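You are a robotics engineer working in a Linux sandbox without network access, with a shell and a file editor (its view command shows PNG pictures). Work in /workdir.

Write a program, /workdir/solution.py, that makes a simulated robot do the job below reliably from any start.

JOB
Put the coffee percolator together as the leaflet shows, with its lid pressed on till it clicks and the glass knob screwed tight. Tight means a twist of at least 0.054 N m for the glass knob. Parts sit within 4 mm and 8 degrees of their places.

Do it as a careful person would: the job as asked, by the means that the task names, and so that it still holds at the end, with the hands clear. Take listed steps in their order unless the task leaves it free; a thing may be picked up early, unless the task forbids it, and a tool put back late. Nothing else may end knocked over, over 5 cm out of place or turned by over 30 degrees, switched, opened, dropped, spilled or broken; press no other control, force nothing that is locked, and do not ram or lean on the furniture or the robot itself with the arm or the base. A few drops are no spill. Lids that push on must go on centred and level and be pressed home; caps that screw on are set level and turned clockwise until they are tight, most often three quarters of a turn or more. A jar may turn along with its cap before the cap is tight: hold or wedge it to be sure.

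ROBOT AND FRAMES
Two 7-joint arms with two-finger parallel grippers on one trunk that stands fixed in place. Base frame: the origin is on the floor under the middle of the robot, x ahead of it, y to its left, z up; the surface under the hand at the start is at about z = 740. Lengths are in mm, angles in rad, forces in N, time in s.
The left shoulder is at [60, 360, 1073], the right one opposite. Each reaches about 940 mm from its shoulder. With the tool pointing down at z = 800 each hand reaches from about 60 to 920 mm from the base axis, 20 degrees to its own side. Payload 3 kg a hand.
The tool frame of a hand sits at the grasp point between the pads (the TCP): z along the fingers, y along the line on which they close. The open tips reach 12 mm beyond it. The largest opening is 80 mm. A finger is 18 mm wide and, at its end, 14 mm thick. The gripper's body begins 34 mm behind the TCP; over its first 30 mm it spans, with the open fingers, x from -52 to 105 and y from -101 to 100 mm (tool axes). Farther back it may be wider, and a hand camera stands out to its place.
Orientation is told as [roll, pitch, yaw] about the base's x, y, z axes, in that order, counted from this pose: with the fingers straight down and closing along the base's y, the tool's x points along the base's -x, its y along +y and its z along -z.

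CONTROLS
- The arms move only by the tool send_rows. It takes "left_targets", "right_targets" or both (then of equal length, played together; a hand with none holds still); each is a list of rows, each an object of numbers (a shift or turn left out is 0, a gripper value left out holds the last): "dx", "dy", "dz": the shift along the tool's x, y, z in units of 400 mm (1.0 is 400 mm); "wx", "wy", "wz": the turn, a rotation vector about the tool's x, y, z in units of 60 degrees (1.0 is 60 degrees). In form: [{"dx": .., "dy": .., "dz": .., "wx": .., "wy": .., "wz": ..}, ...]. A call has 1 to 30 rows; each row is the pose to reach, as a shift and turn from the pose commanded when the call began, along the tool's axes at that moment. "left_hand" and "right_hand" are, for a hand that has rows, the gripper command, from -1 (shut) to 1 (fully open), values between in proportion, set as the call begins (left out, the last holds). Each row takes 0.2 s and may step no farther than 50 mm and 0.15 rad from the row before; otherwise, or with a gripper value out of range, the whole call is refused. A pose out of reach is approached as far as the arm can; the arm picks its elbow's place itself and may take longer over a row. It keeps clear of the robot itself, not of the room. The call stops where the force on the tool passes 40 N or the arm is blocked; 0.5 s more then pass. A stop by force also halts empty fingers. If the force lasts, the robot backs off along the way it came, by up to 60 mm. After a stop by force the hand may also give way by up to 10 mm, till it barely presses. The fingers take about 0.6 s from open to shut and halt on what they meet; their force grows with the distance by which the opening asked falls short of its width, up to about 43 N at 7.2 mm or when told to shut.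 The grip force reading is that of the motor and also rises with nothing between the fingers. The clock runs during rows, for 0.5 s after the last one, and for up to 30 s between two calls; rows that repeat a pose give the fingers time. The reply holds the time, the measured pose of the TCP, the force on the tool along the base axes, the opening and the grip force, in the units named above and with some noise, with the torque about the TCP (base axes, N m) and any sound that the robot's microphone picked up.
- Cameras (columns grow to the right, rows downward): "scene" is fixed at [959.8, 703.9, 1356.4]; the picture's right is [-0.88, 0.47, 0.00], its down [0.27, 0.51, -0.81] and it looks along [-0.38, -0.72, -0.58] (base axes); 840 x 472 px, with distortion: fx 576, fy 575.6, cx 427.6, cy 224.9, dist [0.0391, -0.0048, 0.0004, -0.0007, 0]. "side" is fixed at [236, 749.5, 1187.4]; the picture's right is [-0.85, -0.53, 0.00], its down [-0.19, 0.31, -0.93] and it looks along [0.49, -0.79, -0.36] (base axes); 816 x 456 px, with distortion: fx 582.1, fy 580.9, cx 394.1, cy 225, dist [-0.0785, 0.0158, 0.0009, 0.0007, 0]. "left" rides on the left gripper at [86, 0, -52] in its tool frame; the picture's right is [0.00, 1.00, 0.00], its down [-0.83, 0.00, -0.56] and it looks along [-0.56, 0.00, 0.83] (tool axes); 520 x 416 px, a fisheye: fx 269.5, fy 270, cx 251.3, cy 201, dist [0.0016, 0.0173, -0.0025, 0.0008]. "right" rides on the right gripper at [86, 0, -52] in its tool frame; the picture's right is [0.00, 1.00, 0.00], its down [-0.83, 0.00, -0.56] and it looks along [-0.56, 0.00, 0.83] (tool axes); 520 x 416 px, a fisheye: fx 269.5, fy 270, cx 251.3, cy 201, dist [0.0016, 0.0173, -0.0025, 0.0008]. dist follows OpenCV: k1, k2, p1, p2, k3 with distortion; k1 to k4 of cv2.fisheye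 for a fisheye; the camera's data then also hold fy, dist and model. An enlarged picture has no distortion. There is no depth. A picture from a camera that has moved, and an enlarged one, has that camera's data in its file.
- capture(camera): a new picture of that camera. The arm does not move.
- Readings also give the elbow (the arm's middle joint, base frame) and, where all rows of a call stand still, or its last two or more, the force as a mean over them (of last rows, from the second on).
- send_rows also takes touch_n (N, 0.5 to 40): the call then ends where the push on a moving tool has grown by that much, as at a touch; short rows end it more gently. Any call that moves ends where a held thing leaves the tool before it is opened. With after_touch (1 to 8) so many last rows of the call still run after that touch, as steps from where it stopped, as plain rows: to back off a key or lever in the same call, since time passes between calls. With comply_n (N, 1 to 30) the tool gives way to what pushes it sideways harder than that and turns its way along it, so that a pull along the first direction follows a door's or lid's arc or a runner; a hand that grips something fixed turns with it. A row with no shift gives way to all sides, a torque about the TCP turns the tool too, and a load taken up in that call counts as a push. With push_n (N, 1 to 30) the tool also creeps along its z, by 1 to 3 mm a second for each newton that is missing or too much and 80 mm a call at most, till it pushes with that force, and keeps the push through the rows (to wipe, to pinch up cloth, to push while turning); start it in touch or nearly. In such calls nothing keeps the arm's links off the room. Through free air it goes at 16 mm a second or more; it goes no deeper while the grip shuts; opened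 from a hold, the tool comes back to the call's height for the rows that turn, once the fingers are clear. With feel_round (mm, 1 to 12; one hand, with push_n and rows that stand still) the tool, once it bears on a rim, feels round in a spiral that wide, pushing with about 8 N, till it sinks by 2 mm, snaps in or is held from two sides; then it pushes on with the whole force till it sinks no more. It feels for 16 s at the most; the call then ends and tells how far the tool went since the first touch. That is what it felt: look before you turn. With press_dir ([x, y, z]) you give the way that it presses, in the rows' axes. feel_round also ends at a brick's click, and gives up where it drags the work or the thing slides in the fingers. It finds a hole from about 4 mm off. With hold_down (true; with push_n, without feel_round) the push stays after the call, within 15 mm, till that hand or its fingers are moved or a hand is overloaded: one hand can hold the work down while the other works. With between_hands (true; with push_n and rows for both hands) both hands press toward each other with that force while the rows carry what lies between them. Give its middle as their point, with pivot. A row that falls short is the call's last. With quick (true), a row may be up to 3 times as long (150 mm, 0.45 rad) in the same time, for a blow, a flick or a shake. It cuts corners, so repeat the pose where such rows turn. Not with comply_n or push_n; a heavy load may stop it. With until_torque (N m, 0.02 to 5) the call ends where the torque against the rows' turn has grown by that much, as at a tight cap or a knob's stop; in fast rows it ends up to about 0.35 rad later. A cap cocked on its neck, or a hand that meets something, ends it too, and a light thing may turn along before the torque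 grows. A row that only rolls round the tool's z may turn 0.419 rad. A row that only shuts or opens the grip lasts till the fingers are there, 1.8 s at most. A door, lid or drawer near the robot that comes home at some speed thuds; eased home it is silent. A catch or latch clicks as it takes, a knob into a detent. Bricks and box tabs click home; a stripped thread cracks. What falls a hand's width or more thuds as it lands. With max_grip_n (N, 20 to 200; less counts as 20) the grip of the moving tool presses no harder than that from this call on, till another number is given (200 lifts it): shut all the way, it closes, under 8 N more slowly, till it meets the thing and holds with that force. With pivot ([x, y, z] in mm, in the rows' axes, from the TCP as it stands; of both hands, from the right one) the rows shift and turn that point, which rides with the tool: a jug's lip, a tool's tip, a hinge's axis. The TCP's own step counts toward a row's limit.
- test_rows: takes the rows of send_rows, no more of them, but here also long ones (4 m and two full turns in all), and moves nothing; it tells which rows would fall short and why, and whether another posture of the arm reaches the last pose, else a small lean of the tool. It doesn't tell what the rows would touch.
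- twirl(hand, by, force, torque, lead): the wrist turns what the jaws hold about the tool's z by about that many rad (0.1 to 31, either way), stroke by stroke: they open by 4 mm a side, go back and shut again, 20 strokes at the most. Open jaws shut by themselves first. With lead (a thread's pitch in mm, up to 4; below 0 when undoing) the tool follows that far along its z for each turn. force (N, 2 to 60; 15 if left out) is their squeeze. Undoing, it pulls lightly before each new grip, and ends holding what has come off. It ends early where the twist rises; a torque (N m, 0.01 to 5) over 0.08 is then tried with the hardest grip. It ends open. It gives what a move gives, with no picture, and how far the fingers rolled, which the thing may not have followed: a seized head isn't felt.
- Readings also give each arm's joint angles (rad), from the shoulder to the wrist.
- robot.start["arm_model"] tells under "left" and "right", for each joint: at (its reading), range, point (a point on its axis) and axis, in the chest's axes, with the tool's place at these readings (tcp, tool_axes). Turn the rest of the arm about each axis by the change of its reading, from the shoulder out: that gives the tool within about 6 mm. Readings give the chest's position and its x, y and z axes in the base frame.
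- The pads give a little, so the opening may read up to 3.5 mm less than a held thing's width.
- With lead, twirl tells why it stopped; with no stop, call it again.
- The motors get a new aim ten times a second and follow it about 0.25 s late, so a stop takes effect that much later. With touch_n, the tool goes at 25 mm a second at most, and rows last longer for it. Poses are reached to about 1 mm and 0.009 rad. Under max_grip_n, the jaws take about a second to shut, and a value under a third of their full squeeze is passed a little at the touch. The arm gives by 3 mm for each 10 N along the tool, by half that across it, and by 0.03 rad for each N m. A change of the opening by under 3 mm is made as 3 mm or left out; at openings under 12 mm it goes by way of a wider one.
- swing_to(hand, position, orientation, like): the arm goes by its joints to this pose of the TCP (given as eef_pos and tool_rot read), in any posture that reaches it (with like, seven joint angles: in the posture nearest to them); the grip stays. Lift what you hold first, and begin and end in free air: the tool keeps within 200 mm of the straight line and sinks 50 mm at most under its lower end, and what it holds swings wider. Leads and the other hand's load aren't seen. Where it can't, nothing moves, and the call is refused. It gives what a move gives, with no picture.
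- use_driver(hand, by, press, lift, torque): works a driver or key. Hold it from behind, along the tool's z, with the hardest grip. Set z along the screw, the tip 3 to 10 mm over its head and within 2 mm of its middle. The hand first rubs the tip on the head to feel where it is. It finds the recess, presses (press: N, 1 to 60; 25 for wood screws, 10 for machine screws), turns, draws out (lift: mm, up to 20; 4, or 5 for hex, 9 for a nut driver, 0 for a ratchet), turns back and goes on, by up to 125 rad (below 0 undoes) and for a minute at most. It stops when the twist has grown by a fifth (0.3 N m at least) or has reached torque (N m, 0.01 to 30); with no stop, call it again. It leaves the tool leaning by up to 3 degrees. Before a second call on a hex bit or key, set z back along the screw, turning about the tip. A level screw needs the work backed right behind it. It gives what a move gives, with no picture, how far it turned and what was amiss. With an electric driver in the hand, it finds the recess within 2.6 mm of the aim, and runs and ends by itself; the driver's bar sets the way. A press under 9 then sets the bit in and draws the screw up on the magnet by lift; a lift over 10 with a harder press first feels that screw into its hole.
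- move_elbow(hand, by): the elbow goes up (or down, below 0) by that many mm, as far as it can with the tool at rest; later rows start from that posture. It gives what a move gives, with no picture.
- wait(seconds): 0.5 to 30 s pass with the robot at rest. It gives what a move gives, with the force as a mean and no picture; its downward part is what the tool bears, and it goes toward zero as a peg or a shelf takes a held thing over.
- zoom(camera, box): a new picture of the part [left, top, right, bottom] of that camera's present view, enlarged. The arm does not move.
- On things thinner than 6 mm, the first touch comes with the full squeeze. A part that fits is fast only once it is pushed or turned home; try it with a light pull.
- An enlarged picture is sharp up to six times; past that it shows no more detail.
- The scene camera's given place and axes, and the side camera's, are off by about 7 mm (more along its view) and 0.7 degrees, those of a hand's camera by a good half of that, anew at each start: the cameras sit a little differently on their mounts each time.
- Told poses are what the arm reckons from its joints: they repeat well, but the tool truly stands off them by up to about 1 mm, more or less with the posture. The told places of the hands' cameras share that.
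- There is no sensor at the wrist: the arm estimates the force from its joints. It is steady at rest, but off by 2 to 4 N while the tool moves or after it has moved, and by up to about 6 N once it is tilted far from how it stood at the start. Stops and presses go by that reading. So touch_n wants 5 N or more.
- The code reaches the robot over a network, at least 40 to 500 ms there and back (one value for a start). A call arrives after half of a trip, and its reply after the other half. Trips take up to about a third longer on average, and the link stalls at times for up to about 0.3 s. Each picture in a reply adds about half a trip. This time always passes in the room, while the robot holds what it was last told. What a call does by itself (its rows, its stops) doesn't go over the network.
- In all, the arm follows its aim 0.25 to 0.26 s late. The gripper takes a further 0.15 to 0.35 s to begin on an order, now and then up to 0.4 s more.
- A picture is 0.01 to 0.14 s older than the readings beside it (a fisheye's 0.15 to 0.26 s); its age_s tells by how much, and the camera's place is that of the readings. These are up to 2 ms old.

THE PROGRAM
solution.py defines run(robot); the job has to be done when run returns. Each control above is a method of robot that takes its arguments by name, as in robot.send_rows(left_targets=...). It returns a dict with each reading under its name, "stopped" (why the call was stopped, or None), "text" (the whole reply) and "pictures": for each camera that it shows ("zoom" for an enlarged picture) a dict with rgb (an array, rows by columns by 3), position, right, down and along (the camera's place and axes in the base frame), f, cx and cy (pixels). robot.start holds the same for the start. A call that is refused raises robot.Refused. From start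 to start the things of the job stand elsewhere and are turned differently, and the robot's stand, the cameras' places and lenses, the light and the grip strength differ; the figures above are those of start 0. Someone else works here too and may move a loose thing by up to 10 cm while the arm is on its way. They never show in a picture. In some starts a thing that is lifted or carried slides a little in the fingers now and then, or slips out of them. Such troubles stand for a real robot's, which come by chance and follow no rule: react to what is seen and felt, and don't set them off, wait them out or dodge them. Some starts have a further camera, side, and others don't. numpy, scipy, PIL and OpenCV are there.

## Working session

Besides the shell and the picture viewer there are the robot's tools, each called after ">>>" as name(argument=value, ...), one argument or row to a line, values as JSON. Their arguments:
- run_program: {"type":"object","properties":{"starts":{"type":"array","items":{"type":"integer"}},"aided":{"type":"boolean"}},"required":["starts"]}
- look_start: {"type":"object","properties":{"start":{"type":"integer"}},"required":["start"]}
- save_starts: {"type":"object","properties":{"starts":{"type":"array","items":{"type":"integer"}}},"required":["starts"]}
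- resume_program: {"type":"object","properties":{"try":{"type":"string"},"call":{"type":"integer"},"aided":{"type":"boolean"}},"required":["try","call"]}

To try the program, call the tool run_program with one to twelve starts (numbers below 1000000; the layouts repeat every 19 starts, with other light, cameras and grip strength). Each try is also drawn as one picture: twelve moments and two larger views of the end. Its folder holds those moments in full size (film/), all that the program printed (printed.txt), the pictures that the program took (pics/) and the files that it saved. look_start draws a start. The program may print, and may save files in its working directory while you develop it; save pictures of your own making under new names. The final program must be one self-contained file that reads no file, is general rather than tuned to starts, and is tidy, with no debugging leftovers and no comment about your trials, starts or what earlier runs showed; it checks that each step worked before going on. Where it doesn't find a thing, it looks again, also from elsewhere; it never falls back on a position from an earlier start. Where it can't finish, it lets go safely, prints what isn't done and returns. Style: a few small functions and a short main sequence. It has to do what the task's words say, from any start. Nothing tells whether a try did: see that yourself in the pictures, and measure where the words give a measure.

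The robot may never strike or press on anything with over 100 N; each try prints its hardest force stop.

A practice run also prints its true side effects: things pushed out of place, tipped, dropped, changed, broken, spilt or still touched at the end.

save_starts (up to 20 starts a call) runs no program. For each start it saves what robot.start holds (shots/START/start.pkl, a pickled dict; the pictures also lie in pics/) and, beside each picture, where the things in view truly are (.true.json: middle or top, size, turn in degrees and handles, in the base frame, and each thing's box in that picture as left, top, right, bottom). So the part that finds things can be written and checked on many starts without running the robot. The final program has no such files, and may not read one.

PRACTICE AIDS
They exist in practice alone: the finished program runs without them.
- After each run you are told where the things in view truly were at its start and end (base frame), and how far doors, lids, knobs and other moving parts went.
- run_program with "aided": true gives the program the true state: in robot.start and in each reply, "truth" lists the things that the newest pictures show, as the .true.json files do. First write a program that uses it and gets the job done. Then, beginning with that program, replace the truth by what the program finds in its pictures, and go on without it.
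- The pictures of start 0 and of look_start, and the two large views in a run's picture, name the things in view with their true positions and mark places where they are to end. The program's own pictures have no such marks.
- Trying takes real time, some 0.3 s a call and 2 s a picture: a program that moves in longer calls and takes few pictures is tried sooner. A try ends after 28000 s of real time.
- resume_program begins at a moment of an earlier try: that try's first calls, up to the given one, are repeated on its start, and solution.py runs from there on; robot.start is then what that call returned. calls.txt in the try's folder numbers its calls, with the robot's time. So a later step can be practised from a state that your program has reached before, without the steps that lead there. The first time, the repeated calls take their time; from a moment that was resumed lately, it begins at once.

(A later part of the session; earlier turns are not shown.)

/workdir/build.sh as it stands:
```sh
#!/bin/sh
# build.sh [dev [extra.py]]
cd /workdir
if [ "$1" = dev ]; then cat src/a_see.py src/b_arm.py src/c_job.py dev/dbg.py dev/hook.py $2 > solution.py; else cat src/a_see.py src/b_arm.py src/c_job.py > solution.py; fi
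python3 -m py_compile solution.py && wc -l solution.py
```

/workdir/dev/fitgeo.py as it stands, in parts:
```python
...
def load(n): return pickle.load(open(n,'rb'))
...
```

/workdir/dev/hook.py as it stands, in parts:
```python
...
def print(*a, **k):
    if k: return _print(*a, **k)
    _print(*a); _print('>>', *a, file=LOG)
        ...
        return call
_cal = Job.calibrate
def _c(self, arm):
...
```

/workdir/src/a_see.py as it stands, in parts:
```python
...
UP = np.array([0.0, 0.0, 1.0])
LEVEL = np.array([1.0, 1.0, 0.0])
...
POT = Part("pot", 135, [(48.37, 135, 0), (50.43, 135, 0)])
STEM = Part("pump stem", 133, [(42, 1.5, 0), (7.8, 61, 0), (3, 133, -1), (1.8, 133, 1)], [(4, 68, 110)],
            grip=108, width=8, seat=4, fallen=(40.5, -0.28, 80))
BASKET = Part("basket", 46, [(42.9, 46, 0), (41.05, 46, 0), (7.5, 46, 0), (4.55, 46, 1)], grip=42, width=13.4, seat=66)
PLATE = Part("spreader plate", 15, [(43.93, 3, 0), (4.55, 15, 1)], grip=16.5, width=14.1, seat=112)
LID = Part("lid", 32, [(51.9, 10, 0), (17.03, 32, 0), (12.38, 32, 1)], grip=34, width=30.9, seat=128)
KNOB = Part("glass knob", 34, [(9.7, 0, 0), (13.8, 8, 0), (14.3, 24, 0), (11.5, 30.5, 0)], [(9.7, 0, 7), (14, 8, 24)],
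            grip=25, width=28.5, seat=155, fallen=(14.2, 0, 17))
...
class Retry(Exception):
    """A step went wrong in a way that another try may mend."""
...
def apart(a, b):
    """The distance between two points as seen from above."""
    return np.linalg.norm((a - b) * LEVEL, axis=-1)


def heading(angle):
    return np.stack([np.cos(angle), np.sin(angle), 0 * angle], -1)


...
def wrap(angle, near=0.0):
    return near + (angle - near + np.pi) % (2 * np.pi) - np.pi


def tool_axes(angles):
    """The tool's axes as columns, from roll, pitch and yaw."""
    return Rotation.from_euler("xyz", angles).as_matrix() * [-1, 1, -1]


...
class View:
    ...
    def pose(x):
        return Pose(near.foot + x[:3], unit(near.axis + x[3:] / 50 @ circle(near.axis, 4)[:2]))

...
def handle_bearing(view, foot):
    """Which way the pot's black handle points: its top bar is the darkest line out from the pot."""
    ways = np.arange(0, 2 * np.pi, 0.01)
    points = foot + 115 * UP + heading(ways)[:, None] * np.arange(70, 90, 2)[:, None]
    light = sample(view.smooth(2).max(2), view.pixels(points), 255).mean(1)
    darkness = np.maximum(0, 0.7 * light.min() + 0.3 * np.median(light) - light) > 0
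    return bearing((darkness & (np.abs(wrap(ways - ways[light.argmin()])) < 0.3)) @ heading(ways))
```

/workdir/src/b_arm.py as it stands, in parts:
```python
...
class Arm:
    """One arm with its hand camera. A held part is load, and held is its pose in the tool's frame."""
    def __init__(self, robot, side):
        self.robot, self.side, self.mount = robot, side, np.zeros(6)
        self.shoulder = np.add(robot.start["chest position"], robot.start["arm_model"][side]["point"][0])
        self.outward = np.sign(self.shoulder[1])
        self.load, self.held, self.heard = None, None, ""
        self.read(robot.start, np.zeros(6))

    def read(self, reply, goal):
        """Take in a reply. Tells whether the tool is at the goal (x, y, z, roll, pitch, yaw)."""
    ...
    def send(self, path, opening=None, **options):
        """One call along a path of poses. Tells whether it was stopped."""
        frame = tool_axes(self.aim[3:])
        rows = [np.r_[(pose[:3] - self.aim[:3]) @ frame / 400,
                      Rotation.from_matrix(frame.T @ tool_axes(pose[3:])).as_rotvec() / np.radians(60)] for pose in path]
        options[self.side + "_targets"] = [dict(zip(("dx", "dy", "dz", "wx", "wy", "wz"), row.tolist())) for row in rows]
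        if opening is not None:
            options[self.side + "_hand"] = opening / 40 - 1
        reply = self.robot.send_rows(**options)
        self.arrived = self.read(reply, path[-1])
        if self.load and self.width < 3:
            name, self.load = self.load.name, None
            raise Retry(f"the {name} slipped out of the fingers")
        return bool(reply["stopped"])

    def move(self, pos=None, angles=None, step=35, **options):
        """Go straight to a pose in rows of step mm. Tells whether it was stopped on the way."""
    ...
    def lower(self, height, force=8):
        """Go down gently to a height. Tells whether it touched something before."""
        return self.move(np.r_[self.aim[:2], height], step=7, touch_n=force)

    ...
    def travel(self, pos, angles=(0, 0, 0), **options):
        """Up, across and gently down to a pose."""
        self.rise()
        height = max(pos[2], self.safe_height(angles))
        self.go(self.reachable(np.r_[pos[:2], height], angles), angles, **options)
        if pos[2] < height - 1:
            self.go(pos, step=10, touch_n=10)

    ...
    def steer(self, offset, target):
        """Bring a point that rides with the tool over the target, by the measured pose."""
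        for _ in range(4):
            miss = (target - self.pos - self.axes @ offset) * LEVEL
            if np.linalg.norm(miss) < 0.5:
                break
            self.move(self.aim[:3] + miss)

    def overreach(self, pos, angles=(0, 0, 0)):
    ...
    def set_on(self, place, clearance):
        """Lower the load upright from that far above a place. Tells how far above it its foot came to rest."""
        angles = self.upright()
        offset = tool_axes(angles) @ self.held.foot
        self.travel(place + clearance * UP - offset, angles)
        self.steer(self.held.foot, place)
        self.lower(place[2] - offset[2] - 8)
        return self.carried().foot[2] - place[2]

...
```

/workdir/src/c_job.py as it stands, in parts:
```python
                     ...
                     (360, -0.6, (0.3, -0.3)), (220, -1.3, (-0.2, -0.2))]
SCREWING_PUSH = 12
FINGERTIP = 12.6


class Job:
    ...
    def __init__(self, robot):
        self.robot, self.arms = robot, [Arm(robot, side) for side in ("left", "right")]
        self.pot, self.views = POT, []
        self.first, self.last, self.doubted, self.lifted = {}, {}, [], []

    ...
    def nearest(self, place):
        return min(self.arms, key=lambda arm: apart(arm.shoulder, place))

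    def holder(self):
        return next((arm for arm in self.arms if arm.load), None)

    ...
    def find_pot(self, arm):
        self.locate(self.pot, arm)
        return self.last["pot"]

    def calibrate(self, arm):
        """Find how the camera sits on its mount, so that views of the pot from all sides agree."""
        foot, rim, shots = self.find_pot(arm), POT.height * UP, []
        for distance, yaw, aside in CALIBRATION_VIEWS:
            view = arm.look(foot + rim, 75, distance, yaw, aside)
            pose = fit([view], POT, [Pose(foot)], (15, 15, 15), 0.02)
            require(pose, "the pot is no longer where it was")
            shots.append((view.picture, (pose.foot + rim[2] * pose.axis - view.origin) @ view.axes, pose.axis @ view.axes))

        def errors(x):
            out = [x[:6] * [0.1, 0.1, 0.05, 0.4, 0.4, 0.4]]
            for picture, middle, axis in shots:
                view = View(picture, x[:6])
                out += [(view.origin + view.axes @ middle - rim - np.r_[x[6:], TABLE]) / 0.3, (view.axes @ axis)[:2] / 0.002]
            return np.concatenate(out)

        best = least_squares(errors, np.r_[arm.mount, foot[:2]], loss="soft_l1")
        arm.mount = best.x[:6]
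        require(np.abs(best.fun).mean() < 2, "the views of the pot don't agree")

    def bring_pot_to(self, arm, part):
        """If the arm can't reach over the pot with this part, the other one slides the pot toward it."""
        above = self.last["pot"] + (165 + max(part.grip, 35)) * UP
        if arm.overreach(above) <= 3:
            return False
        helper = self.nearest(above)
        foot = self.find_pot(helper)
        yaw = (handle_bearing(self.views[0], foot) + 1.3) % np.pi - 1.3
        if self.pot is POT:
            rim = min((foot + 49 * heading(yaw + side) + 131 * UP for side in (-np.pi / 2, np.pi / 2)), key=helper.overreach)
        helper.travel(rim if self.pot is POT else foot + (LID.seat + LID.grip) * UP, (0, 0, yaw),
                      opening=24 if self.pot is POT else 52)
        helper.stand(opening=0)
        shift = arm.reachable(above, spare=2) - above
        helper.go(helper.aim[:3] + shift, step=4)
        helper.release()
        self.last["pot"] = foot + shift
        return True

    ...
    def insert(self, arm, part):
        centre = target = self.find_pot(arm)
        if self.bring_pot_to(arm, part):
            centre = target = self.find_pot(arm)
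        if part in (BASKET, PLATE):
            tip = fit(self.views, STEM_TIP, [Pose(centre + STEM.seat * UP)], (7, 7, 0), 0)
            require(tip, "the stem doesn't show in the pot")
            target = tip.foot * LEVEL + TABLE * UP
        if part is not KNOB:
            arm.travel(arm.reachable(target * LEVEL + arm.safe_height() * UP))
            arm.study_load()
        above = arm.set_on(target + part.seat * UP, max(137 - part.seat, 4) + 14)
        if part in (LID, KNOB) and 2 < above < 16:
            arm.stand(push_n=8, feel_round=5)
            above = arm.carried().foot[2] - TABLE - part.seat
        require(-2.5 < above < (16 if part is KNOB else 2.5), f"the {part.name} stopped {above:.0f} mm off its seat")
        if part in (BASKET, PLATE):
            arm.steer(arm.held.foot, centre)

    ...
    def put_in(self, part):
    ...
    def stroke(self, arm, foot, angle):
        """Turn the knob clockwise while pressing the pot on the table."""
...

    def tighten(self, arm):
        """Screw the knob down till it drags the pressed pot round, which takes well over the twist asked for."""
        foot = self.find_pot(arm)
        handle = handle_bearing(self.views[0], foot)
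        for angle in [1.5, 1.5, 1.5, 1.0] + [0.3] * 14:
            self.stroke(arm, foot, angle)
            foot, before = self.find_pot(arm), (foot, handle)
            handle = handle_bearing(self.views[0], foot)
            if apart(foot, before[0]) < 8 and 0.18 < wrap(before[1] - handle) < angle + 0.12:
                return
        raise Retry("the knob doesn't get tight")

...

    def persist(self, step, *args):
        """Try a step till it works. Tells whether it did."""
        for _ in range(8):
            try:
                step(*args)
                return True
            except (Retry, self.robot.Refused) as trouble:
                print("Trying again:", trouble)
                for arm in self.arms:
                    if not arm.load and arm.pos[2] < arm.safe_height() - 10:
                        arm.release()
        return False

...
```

```bash
cd /workdir && cp -r src src_v019 && python3 - <<'E'
import re
def sub(path, old, new):
    s=open(path).read(); assert s.count(old)==1, (path, old, s.count(old)); open(path,'w').write(s.replace(old,new))
b='src/b_arm.py'; c='src/c_job.py'; a='src/a_see.py'
sub(b,'''        self.read(robot.start, np.zeros(6))
''','''        self.arrived = self.read(robot.start, np.zeros(6))
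''')
sub(b,'''        rows = [np.r_[(pose[:3] - self.aim[:3]) @ frame / 400,
                      Rotation.from_matrix(frame.T @ tool_axes(pose[3:])).as_rotvec() / np.radians(60)] for pose in path]
        options[self.side + "_targets"] = [dict(zip(("dx", "dy", "dz", "wx", "wy", "wz"), row.tolist())) for row in rows]
''','''        shifts = [(pose[:3] - self.aim[:3]) @ frame / 400 for pose in path]
        turns = [Rotation.from_matrix(frame.T @ tool_axes(pose[3:])).as_rotvec(degrees=True) / 60 for pose in path]
        rows = np.c_[shifts, turns].tolist()
        options[self.side + "_targets"] = [dict(zip(("dx", "dy", "dz", "wx", "wy", "wz"), row)) for row in rows]
''')
sub(b,'''        for _ in range(4):
            miss = (target - self.pos - self.axes @ offset) * LEVEL
            if np.linalg.norm(miss) < 0.5:
                break
            self.move(self.aim[:3] + miss)
''','''        for gain in (0.8, 0.6, 0.6, 0.5, 0.5):
            miss = (target - self.pos - self.axes @ offset) * LEVEL
            if np.linalg.norm(miss) < 0.5:
                break
            self.move(self.aim[:3] + gain * miss)
''')
sub(b,'''        self.steer(self.held.foot, place)
        self.lower(place[2] - offset[2] - 8)
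''','''        for gap in (12, -8):
            self.steer(self.held.foot, place)
            if self.lower(place[2] - offset[2] + gap):
                break
''')
sub(c,'''        if part in (LID, KNOB) and 2 < above < 16:
''','''        if part in (LID, KNOB) and 3.5 < above < 16:
''')
sub(c,'''(16 if part is KNOB else 2.5)''','''(8 if part is KNOB else 3.5)''')
s=open(c).read()
i=s.index('    def tighten(self'); j=s.index('    def persist(')
s=s[:i]+'''    def tighten(self):
        """Screw the knob down till it drags the pressed pot round, which takes well over the twist asked for."""
        arm = self.nearest(self.last["pot"])
        foot, handle = self.find_handle(arm)
        for _ in range(18):
            angle = next(self.long_strokes, SHORT_STROKE)
            self.stroke(arm, foot, angle)
            (foot, handle), before = self.find_handle(arm), (foot, handle)
            if apart(foot, before[0]) < 8 and 0.6 * SHORT_STROKE < wrap(before[1] - handle) < angle + 0.12:
                return
        raise Retry("the knob doesn't get tight")

    def knob_height(self):
        """Feel how far the top of the knob is above its place."""
        arm = self.nearest(self.last["pot"])
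        home = self.find_pot(arm) + (KNOB_TOP + FINGERTIP) * UP
        arm.travel(home + 20 * UP, opening=0)
        arm.lower(home[2] - 8)
        return arm.pos[2] - home[2]

    def screw_on_knob(self):
        """Set the knob in the lid unless it is there, and tighten it. One that jams is undone for another try."""
        if self.holder() or KNOB not in self.lifted or self.knob_height() < -5:
            self.put_in(KNOB)
        self.tighten()
        if self.knob_height() > 2.3:
            arm = self.nearest(self.last["pot"])
            for angle in LONG_STROKES:
                self.stroke(arm, self.find_pot(arm), -angle)
            self.long_strokes = iter(LONG_STROKES)
            raise Retry("the knob jammed before it was down")

'''+s[j:]
open(c,'w').write(s)
sub(c,'''SCREWING_PUSH = 12
FINGERTIP = 12.6
''','''LONG_STROKES, SHORT_STROKE = (1.5, 1.5, 1.5, 1.0), 0.3
SCREWING_PUSH = 12
KNOB_TOP, FINGERTIP = 185, 12.6
''')
sub(c,'''        self.pot, self.views = POT, []
''','''        self.pot, self.views, self.long_strokes = POT, [], iter(LONG_STROKES)
''')
sub(c,'''    def calibrate(self, arm):''','''    def find_handle(self, arm):
        """The pot's foot and the way its handle points."""
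        foot = self.find_pot(arm)
        return foot, handle_bearing(self.views[0], foot)

    def calibrate(self, arm):''')
sub(c,'''        foot = self.find_pot(helper)
        yaw = (handle_bearing(self.views[0], foot) + 1.3) % np.pi - 1.3
        if self.pot is POT:
            rim = min((foot + 49 * heading(yaw + side) + 131 * UP for side in (-np.pi / 2, np.pi / 2)), key=helper.overreach)
        helper.travel(rim if self.pot is POT else foot + (LID.seat + LID.grip) * UP, (0, 0, yaw),
                      opening=24 if self.pot is POT else 52)
''','''        foot, handle = self.find_handle(helper)
        yaw = (handle + 1.3) % np.pi - 1.3
        if self.pot is POT:
            rim = [foot + side * 49 * heading(yaw + np.pi / 2) + 131 * UP for side in (-1, 1)]
            helper.travel(min(rim, key=helper.overreach), (0, 0, yaw), opening=24)
        else:
            helper.travel(foot + (LID.seat + LID.grip) * UP, (0, 0, yaw), opening=52)
''')
E
cat > dev/inject.py <<'E'


# ---- development only: let go of parts on purpose, to exercise the recovery
import zlib as _zlib
_send, _run2, _PLAN, _COUNT = Arm.send, run, {}, {}
def _s(self, path, opening=None, **o):
    if self.load and opening is None and np.linalg.norm(path[-1][:3] - self.aim[:3]) > 15:
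        n = self.load.name; _COUNT[n] = _COUNT.get(n, 0) + 1
        if _COUNT[n] == _PLAN.get(n, (0, 0))[0]:
            k = max(1, min(len(path) - 1, int(_PLAN[n][1] * len(path))))
            _send(self, path[:k], **o)
            print('TEST DROP', n, _COUNT[n], self.pos)
            _send(self, path[k:k + 2], opening=self.width + 8)
            return _send(self, [self.aim] * 6, opening=0)
    return _send(self, path, opening, **o)
Arm.send = _s
def run(robot):
    g = np.random.default_rng(_zlib.crc32(robot.start['pictures']['left']['rgb'].tobytes()))
    for part, chance in CHANCES:
        if g.random() < chance: _PLAN[part.name] = (int(g.choice(MOMENTS)), float(g.random()))
    print('PLAN', _PLAN)
    _run2(robot)
CHANCES = [(STEM, 0.6), (BASKET, 0.35), (PLATE, 0.35), (LID, 0.35), (KNOB, 1)]
MOMENTS = [2, 2, 2, 3, 3, 4]
E
sed -i 's/^_cal = Job.calibrate/_kh = Job.knob_height\ndef _k(self):\n    r = _kh(self); print("top", round(r, 1)); return r\nJob.knob_height = _k\n_cal = Job.calibrate/' dev/hook.py
./build.sh dev dev/inject.py; python3 -c "import scipy; print(scipy.__version__)"
```

```text
834 solution.py
1.16.1
```

>>> run_program(
  starts=[71,72,73,74,75,76,77,78,79,80,81,82],
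  aided=true,
)

```text
start 71: the program ran to its end; ended at 738 s after 410 calls; force stops 0; side effects: none; picture: runs/020_start71/film.png
truly, at the start (base frame, mm): percolator pot middle [743.0, 35.0, 807.0], turned -108.0 degrees; pump stem middle [631.0, 265.0, 810.0], turned -88.0 degrees; coffee basket middle [755.0, 268.0, 767.0], turned -88.0 degrees; spreader plate middle [627.0, -240.0, 751.0], turned -90.0 degrees; percolator lid middle [757.0, -275.0, 760.0], turned -90.0 degrees; glass knob middle [606.0, -362.0, 761.0], turned 144.0 degrees; pump tray middle [693.0, 267.0, 745.0], turned -88.0 degrees; lid tray middle [695.0, -275.0, 745.0], turned -90.0 degrees
truly, at the end (base frame, mm): percolator pot middle [751.0, 30.0, 807.0], turned -130.0 degrees; pump stem middle [754.0, 34.0, 810.0], turned -111.0 degrees; coffee basket middle [754.0, 33.0, 829.0], turned -111.0 degrees; spreader plate middle [754.0, 33.0, 859.0], turned -112.0 degrees; percolator lid middle [756.0, 35.0, 883.0], turned -112.0 degrees; glass knob middle [756.0, 35.0, 908.0], turned 78.0 degrees
PLAN {'lid': (3, 0.12265383076065761), 'glass knob': (2, 0.8953002721090725)}
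Done: calibrate the left camera
Done: calibrate the right camera
Done: put in the pump stem
Done: put in the basket
Done: put in the spreader plate
TEST DROP lid 3 [ 753.5 -241.6  962.7]
Trying again: the lid slipped out of the fingers
Done: put in the lid
TEST DROP glass knob 2 [ 605.3 -361.9  954.4]
Trying again: the glass knob slipped out of the fingers
top -8.4
top -0.4
Done: screw on the glass knob
real time 1136 cpu 33

start 72: the program ran to its end; ended at 731 s after 429 calls; force stops 0; side effects: none; picture: runs/020_start72/film.png
truly, at the start (base frame, mm): percolator pot middle [645.0, 158.0, 807.0], turned 119.0 degrees; pump stem middle [587.0, 420.0, 810.0], turned -87.0 degrees; coffee basket middle [711.0, 425.0, 767.0], turned -87.0 degrees; spreader plate middle [582.0, -89.0, 751.0], turned -94.0 degrees; percolator lid middle [708.0, -134.0, 760.0], turned -94.0 degrees; glass knob middle [520.0, -238.0, 758.0], turned -112.0 degrees; lid tray middle [647.0, -129.0, 745.0], turned -94.0 degrees; pump tray middle [649.0, 422.0, 745.0], turned -87.0 degrees
truly, at the end (base frame, mm): percolator pot middle [646.0, 158.0, 807.0], turned 119.0 degrees; pump stem middle [650.0, 151.0, 810.0], turned -86.0 degrees; coffee basket middle [649.0, 150.0, 829.0], turned -88.0 degrees; spreader plate middle [649.0, 151.0, 859.0], turned -92.0 degrees; percolator lid middle [649.0, 152.0, 883.0], turned -89.0 degrees; glass knob middle [560.0, -248.0, 754.0], turned -123.0 degrees; pump tray middle [649.0, 423.0, 745.0], turned -87.0 degrees
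PLAN {'lid': (2, 0.09515921680750206), 'glass knob': (2, 0.21509996513576624)}
Done: calibrate the left camera
Done: calibrate the right camera
Done: put in the pump stem
Done: put in the basket
Done: put in the spreader plate
TEST DROP lid 2 [ 708.1 -132.4  824.9]
Trying again: the lid slipped out of the fingers
Done: put in the lid
TEST DROP glass knob 2 [ 519.9 -237.9  815.5]
Trying again: the glass knob slipped out of the fingers
top -6.8
Trying again: the glass knob is no longer where it was
top -7.0
Trying again: the glass knob is no longer where it was
top -7.1
Trying again: the glass knob is no longer where it was
top -6.9
Trying again: the glass knob is no longer where it was
top -6.6
Trying again: the glass knob is no longer where it was
top -6.5
Trying again: the fingers met something beside the glass knob
top -7.2
Trying again: the fingers met something beside the glass knob
Not done: screw on the glass knob
real time 1064 cpu 46

start 73: the program ran to its end; ended at 799 s after 501 calls; force stops 0; side effects: none; picture: runs/020_start73/film.png
truly, at the start (base frame, mm): percolator pot middle [725.0, 37.0, 807.0], turned 67.0 degrees; pump stem middle [583.0, 312.0, 810.0], turned -86.0 degrees; coffee basket middle [706.0, 321.0, 767.0], turned -86.0 degrees; spreader plate middle [584.0, -172.0, 751.0], turned -86.0 degrees; percolator lid middle [716.0, -198.0, 760.0], turned -86.0 degrees; glass knob middle [464.0, -286.0, 757.0], turned 85.0 degrees; pump tray middle [644.0, 317.0, 745.0], turned -86.0 degrees; lid tray middle [654.0, -202.0, 745.0], turned -86.0 degrees
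truly, at the end (base frame, mm): percolator pot middle [733.0, 43.0, 807.0], turned 44.0 degrees; pump stem middle [728.0, 36.0, 810.0], turned -111.0 degrees; coffee basket middle [727.0, 35.0, 829.0], turned -115.0 degrees; spreader plate middle [727.0, 35.0, 859.0], turned -110.0 degrees; percolator lid middle [728.0, 38.0, 883.0], turned -115.0 degrees; glass knob middle [728.0, 38.0, 908.0], turned -139.0 degrees; pump tray middle [644.0, 317.0, 745.0], turned -86.0 degrees
PLAN {'glass knob': (2, 0.5689052549509105)}
Done: calibrate the left camera
Done: calibrate the right camera
Trying again: the pump stem is no longer where it was
Done: put in the pump stem
Trying again: the basket stopped 66 mm off its seat
Trying again: the basket stopped 66 mm off its seat
Trying again: the basket stopped 65 mm off its seat
Done: put in the basket
Done: put in the spreader plate
Done: put in the lid
TEST DROP glass knob 2 [ 464.7 -285.8  884.2]
Trying again: the glass knob slipped out of the fingers
top -8.0
Trying again: the glass knob is no longer where it was
top -7.6
Trying again: the glass knob stopped 10 mm off its seat
top 0.3
Done: screw on the glass knob
real time 1346 cpu 44

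start 74: the program ran to its end; ended at 685 s after 417 calls; force stops 0; side effects: none; picture: runs/020_start74/film.png
truly, at the start (base frame, mm): percolator pot middle [583.0, 144.0, 807.0], turned -39.0 degrees; pump stem middle [586.0, 438.0, 810.0], turned -90.0 degrees; coffee basket middle [710.0, 439.0, 767.0], turned -90.0 degrees; spreader plate middle [574.0, -133.0, 751.0], turned -86.0 degrees; percolator lid middle [706.0, -159.0, 760.0], turned -86.0 degrees; glass knob middle [530.0, -253.0, 761.0], turned -116.0 degrees; pump tray middle [648.0, 438.0, 745.0], turned -90.0 degrees; lid tray middle [645.0, -163.0, 745.0], turned -86.0 degrees
truly, at the end (base frame, mm): percolator pot middle [586.0, 146.0, 807.0], turned -62.0 degrees; pump stem middle [583.0, 152.0, 810.0], turned -113.0 degrees; coffee basket middle [584.0, 152.0, 829.0], turned -113.0 degrees; spreader plate middle [584.0, 152.0, 859.0], turned -111.0 degrees; percolator lid middle [582.0, 152.0, 883.0], turned -114.0 degrees; glass knob middle [582.0, 152.0, 908.0], turned 133.0 degrees; pump tray middle [648.0, 438.0, 745.0], turned -90.0 degrees
PLAN {'pump stem': (2, 0.9461171499532662), 'glass knob': (2, 0.13515512199937185)}
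Done: calibrate the left camera
Done: calibrate the right camera
TEST DROP pump stem 2 [ 586.2  438.6 1027. ]
Trying again: the pump stem slipped out of the fingers
Done: put in the pump stem
Done: put in the basket
Done: put in the spreader plate
Done: put in the lid
TEST DROP glass knob 2 [ 528.9 -254.7  817.2]
Trying again: the glass knob slipped out of the fingers
top -7.4
top -0.2
Done: screw on the glass knob
real time 1066 cpu 33

start 75: the program ran to its end; ended at 368 s after 218 calls; force stops 0; side effects: none; picture: runs/020_start75/film.png
truly, at the start (base frame, mm): percolator pot middle [627.0, -21.0, 807.0], turned 157.0 degrees; pump stem middle [589.0, 329.0, 810.0], turned -91.0 degrees; coffee basket middle [713.0, 327.0, 767.0], turned -91.0 degrees; spreader plate middle [586.0, -280.0, 751.0], turned -85.0 degrees; percolator lid middle [719.0, -304.0, 760.0], turned -85.0 degrees; glass knob middle [411.0, -319.0, 757.0], turned 167.0 degrees; pump tray middle [651.0, 328.0, 745.0], turned -91.0 degrees; lid tray middle [657.0, -309.0, 745.0], turned -85.0 degrees
truly, at the end (base frame, mm): percolator pot middle [627.0, -21.0, 807.0], turned 157.0 degrees; pump stem middle [634.0, -24.0, 811.0], turned -92.0 degrees; coffee basket middle [673.0, 125.0, 763.0], turned 88.0 degrees; spreader plate middle [586.0, -280.0, 751.0], turned -85.0 degrees; percolator lid middle [719.0, -304.0, 760.0], turned -85.0 degrees; glass knob middle [411.0, -319.0, 757.0], turned 167.0 degrees; pump tray middle [651.0, 328.0, 745.0], turned -91.0 degrees; lid tray middle [657.0, -309.0, 745.0], turned -85.0 degrees
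PLAN {'pump stem': (2, 0.22432628051629488), 'basket': (3, 0.29717354745829505), 'spreader plate': (2, 0.1932223523927209), 'glass knob': (2, 0.070931937642568)}
Done: calibrate the left camera
Done: calibrate the right camera
TEST DROP pump stem 2 [586.7 329.  903.2]
Trying again: the pump stem slipped out of the fingers
Done: put in the pump stem
TEST DROP basket 3 [692.5 269.  971.8]
Trying again: the basket slipped out of the fingers
Trying again: the basket is no longer where it was
Trying again: the basket is no longer where it was
Trying again: the basket is no longer where it was
Trying again: the basket is no longer where it was
Trying again: the basket is no longer where it was
Trying again: the basket is no longer where it was
Trying again: the basket is no longer where it was
Not done: put in the basket; put in the spreader plate; put in the lid; screw on the glass knob
real time 502 cpu 22

start 76: the program ran to its end; ended at 735 s after 418 calls; force stops 0; side effects: none; picture: runs/020_start76/film.png
truly, at the start (base frame, mm): percolator pot middle [632.0, 116.0, 807.0], turned 159.0 degrees; pump stem middle [636.0, 327.0, 810.0], turned -91.0 degrees; coffee basket middle [760.0, 324.0, 767.0], turned -91.0 degrees; spreader plate middle [630.0, -161.0, 751.0], turned -95.0 degrees; percolator lid middle [756.0, -207.0, 760.0], turned -95.0 degrees; glass knob middle [630.0, -259.0, 761.0], turned -95.0 degrees; lid tray middle [695.0, -202.0, 745.0], turned -95.0 degrees; pump tray middle [698.0, 325.0, 745.0], turned -91.0 degrees
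truly, at the end (base frame, mm): percolator pot middle [632.0, 116.0, 807.0], turned 159.0 degrees; pump stem middle [639.0, 113.0, 810.0], turned -35.0 degrees; coffee basket middle [638.0, 113.0, 829.0], turned -91.0 degrees; spreader plate middle [638.0, 113.0, 859.0], turned -92.0 degrees; percolator lid middle [639.0, 114.0, 883.0], turned -90.0 degrees; glass knob middle [634.0, -198.0, 761.0], turned -88.0 degrees; pump tray middle [698.0, 325.0, 745.0], turned -91.0 degrees
PLAN {'lid': (2, 0.33798733155700333), 'glass knob': (3, 0.14755591894201703)}
Done: calibrate the left camera
Done: calibrate the right camera
Trying again: the pump stem is no longer where it was
Done: put in the pump stem
Done: put in the basket
Done: put in the spreader plate
TEST DROP lid 2 [ 757.  -208.1  846.8]
Trying again: the lid slipped out of the fingers
Done: put in the lid
TEST DROP glass knob 3 [ 631.7 -227.4  963.9]
Trying again: the glass knob slipped out of the fingers
top -7.5
Trying again: the glass knob is no longer where it was
top -7.9
Trying again: the glass knob is no longer where it was
top -7.9
Trying again: the glass knob is no longer where it was
top -7.7
Trying again: the glass knob is no longer where it was
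top -8.2
Trying again: the glass knob is no longer where it was
top -7.3
Trying again: the glass knob is no longer where it was
top -7.7
Trying again: the glass knob is no longer where it was
Not done: screw on the glass knob
real time 1020 cpu 46

start 77: the program ran to its end; ended at 860 s after 456 calls; force stops 0; side effects: none; picture: runs/020_start77/film.png
truly, at the start (base frame, mm): percolator pot middle [700.0, -47.0, 807.0], turned 160.0 degrees; pump stem middle [584.0, 206.0, 810.0], turned -88.0 degrees; coffee basket middle [708.0, 210.0, 767.0], turned -88.0 degrees; spreader plate middle [579.0, -286.0, 751.0], turned -88.0 degrees; percolator lid middle [710.0, -316.0, 760.0], turned -88.0 degrees; glass knob middle [622.0, -393.0, 761.0], turned 128.0 degrees; pump tray middle [646.0, 208.0, 745.0], turned -88.0 degrees; lid tray middle [648.0, -318.0, 745.0], turned -88.0 degrees
truly, at the end (base frame, mm): percolator pot middle [705.0, -37.0, 807.0], turned 134.0 degrees; pump stem middle [710.0, -43.0, 810.0], turned -105.0 degrees; coffee basket middle [710.0, -42.0, 829.0], turned -115.0 degrees; spreader plate middle [709.0, -42.0, 859.0], turned -116.0 degrees; percolator lid middle [710.0, -42.0, 883.0], turned -116.0 degrees; glass knob middle [710.0, -42.0, 908.0], turned 88.0 degrees; lid tray middle [648.0, -318.0, 745.0], turned -88.0 degrees
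PLAN {'basket': (2, 0.46754735636104006), 'lid': (2, 0.945597976613191), 'glass knob': (3, 0.4519688592316322)}
Done: calibrate the left camera
Done: calibrate the right camera
Trying again: the pump stem is no longer where it was
Done: put in the pump stem
TEST DROP basket 2 [708.3 211.9 875.9]
Trying again: the basket slipped out of the fingers
Done: put in the basket
Done: put in the spreader plate
TEST DROP lid 2 [ 709.9 -315.9  954.6]
Trying again: the lid slipped out of the fingers
Done: put in the lid
TEST DROP glass knob 3 [ 664.9 -279.2  985.9]
Trying again: the glass knob slipped out of the fingers
top -8.6
top 0.1
Done: screw on the glass knob
real time 1266 cpu 42

start 78: the program ran to its end; ended at 525 s after 333 calls; force stops 0; side effects: none; picture: runs/020_start78/film.png
truly, at the start (base frame, mm): percolator pot middle [762.0, 27.0, 807.0], turned -178.0 degrees; pump stem middle [639.0, 329.0, 810.0], turned -81.0 degrees; coffee basket middle [761.0, 348.0, 767.0], turned -81.0 degrees; spreader plate middle [627.0, -240.0, 751.0], turned -90.0 degrees; percolator lid middle [757.0, -275.0, 760.0], turned -90.0 degrees; glass knob middle [500.0, -307.0, 757.0], turned 85.0 degrees; lid tray middle [695.0, -275.0, 745.0], turned -90.0 degrees; pump tray middle [700.0, 339.0, 745.0], turned -81.0 degrees
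truly, at the end (base frame, mm): percolator pot middle [743.0, 22.0, 807.0], turned -177.0 degrees; pump stem middle [750.0, 23.0, 810.0], turned -77.0 degrees; coffee basket middle [747.0, 210.0, 770.0], turned 82.0 degrees; spreader plate middle [674.0, -135.0, 754.0], turned -180.0 degrees; percolator lid middle [757.0, -275.0, 760.0], turned -90.0 degrees; glass knob middle [500.0, -307.0, 757.0], turned 85.0 degrees; pump tray middle [700.0, 339.0, 745.0], turned -81.0 degrees
truly, parts that move: brown shipping carton back bottom flap turns from 90 (shut) to 0 (open) degrees: 0 at the start, 0 to 0 on the way, 0 at the end
PLAN {'pump stem': (2, 0.04008834188778709), 'spreader plate': (3, 0.8893589152975473), 'lid': (3, 0.900700624355579), 'glass knob': (2, 0.9786269383838581)}
Done: calibrate the left camera
Done: calibrate the right camera
TEST DROP pump stem 2 [639.3 330.1 903.6]
Trying again: the pump stem slipped out of the fingers
Done: put in the pump stem
Done: put in the basket
TEST DROP spreader plate 3 [ 750.3  -94.8 1001.3]
Trying again: the spreader plate slipped out of the fingers
Trying again: the spreader plate slipped out of the fingers
Trying again: the spreader plate stopped -8 mm off its seat
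Trying again: the right hand didn't get to its place
Trying again: the right hand didn't get to its place
Trying again: the spreader plate stopped -8 mm off its seat
Trying again: the spreader plate stopped -7 mm off its seat
Trying again: the spreader plate stopped -8 mm off its seat
Not done: put in the spreader plate; put in the lid; screw on the glass knob
Trying again: the spreader plate slipped out of the fingers
real time 825 cpu 31

start 79: the program ran to its end; ended at 510 s after 281 calls; force stops 0; side effects: none; picture: runs/020_start79/film.png
truly, at the start (base frame, mm): percolator pot middle [630.0, 134.0, 807.0], turned -140.0 degrees; pump stem middle [636.0, 388.0, 810.0], turned -76.0 degrees; coffee basket middle [756.0, 419.0, 767.0], turned -76.0 degrees; spreader plate middle [621.0, -118.0, 751.0], turned -85.0 degrees; percolator lid middle [754.0, -141.0, 760.0], turned -85.0 degrees; glass knob middle [629.0, -294.0, 757.0], turned 32.0 degrees; pump tray middle [696.0, 403.0, 745.0], turned -76.0 degrees; lid tray middle [692.0, -147.0, 745.0], turned -85.0 degrees
truly, at the end (base frame, mm): percolator pot middle [630.0, 134.0, 807.0], turned -140.0 degrees; pump stem middle [464.0, 342.0, 762.0], turned 97.0 degrees; coffee basket middle [756.0, 419.0, 767.0], turned -76.0 degrees; spreader plate middle [621.0, -118.0, 751.0], turned -85.0 degrees; percolator lid middle [754.0, -141.0, 760.0], turned -85.0 degrees; glass knob middle [629.0, -294.0, 757.0], turned 32.0 degrees; pump tray middle [696.0, 403.0, 745.0], turned -76.0 degrees
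PLAN {'pump stem': (4, 0.5462345990137114), 'spreader plate': (2, 0.3976871188345191), 'glass knob': (2, 0.2380476934922594)}
Done: calibrate the left camera
Done: calibrate the right camera
TEST DROP pump stem 4 [ 628.7  204.1 1028.6]
Trying again: the pump stem slipped out of the fingers
Trying again: the left hand didn't get to its place
Trying again: the left hand didn't get to its place
Trying again: the left hand didn't get to its place
Trying again: the left hand didn't get to its place
Trying again: the left hand didn't get to its place
Trying again: the left hand didn't get to its place
Trying again: the left hand didn't get to its place
Not done: put in the pump stem; put in the basket; put in the spreader plate; put in the lid; screw on the glass knob
real time 744 cpu 77

start 80: the program ran to its end; ended at 1105 s after 554 calls; force stops 0; side effects: none; picture: runs/020_start80/film.png
truly, at the start (base frame, mm): percolator pot middle [683.0, 116.0, 807.0], turned 107.0 degrees; pump stem middle [584.0, 399.0, 810.0], turned -98.0 degrees; coffee basket middle [707.0, 382.0, 767.0], turned -98.0 degrees; spreader plate middle [582.0, -113.0, 751.0], turned -91.0 degrees; percolator lid middle [711.0, -151.0, 760.0], turned -91.0 degrees; glass knob middle [536.0, -206.0, 761.0], turned -108.0 degrees; lid tray middle [649.0, -149.0, 745.0], turned -91.0 degrees; pump tray middle [645.0, 390.0, 745.0], turned -98.0 degrees
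truly, at the end (base frame, mm): percolator pot middle [691.0, 112.0, 807.0], turned 87.0 degrees; pump stem middle [691.0, 104.0, 810.0], turned -124.0 degrees; coffee basket middle [690.0, 104.0, 829.0], turned -112.0 degrees; spreader plate middle [690.0, 104.0, 859.0], turned -111.0 degrees; percolator lid middle [690.0, 105.0, 883.0], turned -111.0 degrees; glass knob middle [690.0, 105.0, 908.0], turned -93.0 degrees; pump tray middle [646.0, 390.0, 745.0], turned -98.0 degrees
PLAN {'pump stem': (3, 0.8262859993034795), 'glass knob': (2, 0.6206902276773808)}
Done: calibrate the left camera
Done: calibrate the right camera
TEST DROP pump stem 3 [ 656.9  268.9 1028.2]
Trying again: the pump stem slipped out of the fingers
Done: put in the pump stem
Done: put in the basket
Done: put in the spreader plate
Done: put in the lid
TEST DROP glass knob 2 [ 535.6 -206.9  885.2]
Trying again: the glass knob slipped out of the fingers
top -7.7
top -0.4
Done: screw on the glass knob
real time 1617 cpu 91

start 81: the program ran to its end; ended at 466 s after 298 calls; force stops 0; side effects: none; picture: runs/020_start81/film.png
truly, at the start (base frame, mm): percolator pot middle [653.0, 18.0, 807.0], turned -3.0 degrees; pump stem middle [581.0, 338.0, 810.0], turned -95.0 degrees; coffee basket middle [704.0, 328.0, 767.0], turned -95.0 degrees; spreader plate middle [589.0, -174.0, 751.0], turned -89.0 degrees; percolator lid middle [719.0, -207.0, 760.0], turned -89.0 degrees; glass knob middle [417.0, -203.0, 757.0], turned 142.0 degrees; pump tray middle [642.0, 333.0, 745.0], turned -95.0 degrees; lid tray middle [657.0, -208.0, 745.0], turned -89.0 degrees
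truly, at the end (base frame, mm): percolator pot middle [653.0, 18.0, 807.0], turned -3.0 degrees; pump stem middle [645.0, 18.0, 810.0], turned -24.0 degrees; coffee basket middle [585.0, -176.0, 767.0], turned 180.0 degrees; spreader plate middle [641.0, -112.0, 758.0], turned -130.0 degrees; percolator lid middle [719.0, -207.0, 760.0], turned -89.0 degrees; glass knob middle [417.0, -203.0, 757.0], turned 142.0 degrees; pump tray middle [642.0, 333.0, 745.0], turned -95.0 degrees
PLAN {'pump stem': (3, 0.47615719166795933), 'spreader plate': (3, 0.6493766202442022), 'glass knob': (2, 0.3588713913061897)}
Done: calibrate the left camera
Done: calibrate the right camera
TEST DROP pump stem 3 [ 606.7  246.3 1027.6]
Trying again: the pump stem slipped out of the fingers
Done: put in the pump stem
Done: put in the basket
TEST DROP spreader plate 3 [ 629.3 -120.4  987.7]
Trying again: the spreader plate slipped out of the fingers
Trying again: the spreader plate is no longer where it was
Trying again: the spreader plate is no longer where it was
Trying again: the spreader plate is no longer where it was
Trying again: the spreader plate is no longer where it was
Trying again: the spreader plate is no longer where it was
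Trying again: the left hand met something on its way
Trying again: the left hand met something on its way
Not done: put in the spreader plate; put in the lid; screw on the glass knob
Trying again: the left hand met something on its way
Trying again: the left hand met something on its way
Trying again: the left hand met something on its way
Trying again: the left hand met something on its way
Trying again: the left hand met something on its way
Trying again: the spreader plate slipped out of the fingers
real time 756 cpu 29

start 82: the program ran to its end; ended at 697 s after 454 calls; force stops 0; side effects: none; picture: runs/020_start82/film.png
truly, at the start (base frame, mm): percolator pot middle [688.0, 164.0, 807.0], turned 76.0 degrees; pump stem middle [584.0, 412.0, 810.0], turned -96.0 degrees; coffee basket middle [707.0, 399.0, 767.0], turned -96.0 degrees; spreader plate middle [577.0, -90.0, 751.0], turned -90.0 degrees; percolator lid middle [707.0, -125.0, 760.0], turned -90.0 degrees; glass knob middle [535.0, -174.0, 761.0], turned -99.0 degrees; lid tray middle [645.0, -125.0, 745.0], turned -90.0 degrees; pump tray middle [645.0, 405.0, 745.0], turned -96.0 degrees
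truly, at the end (base frame, mm): percolator pot middle [683.0, 150.0, 807.0], turned 53.0 degrees; pump stem middle [678.0, 144.0, 810.0], turned -121.0 degrees; coffee basket middle [678.0, 145.0, 829.0], turned -113.0 degrees; spreader plate middle [678.0, 144.0, 859.0], turned -112.0 degrees; percolator lid middle [678.0, 144.0, 883.0], turned -112.0 degrees; glass knob middle [678.0, 144.0, 908.0], turned -64.0 degrees; pump tray middle [645.0, 405.0, 745.0], turned -96.0 degrees
PLAN {'pump stem': (2, 0.6356186376203788), 'spreader plate': (2, 0.7990962131560906), 'glass knob': (2, 0.812200572108904)}
Done: calibrate the left camera
Done: calibrate the right camera
TEST DROP pump stem 2 [582.3 410.1 978.3]
Trying again: the pump stem slipped out of the fingers
Done: put in the pump stem
Done: put in the basket
TEST DROP spreader plate 2 [575.8 -90.7 930.9]
Trying again: the spreader plate slipped out of the fingers
Done: put in the spreader plate
Done: put in the lid
TEST DROP glass knob 2 [ 533.6 -174.6  940.9]
Trying again: the glass knob slipped out of the fingers
top -7.9
top 0.4
Done: screw on the glass knob
real time 1077 cpu 34
```

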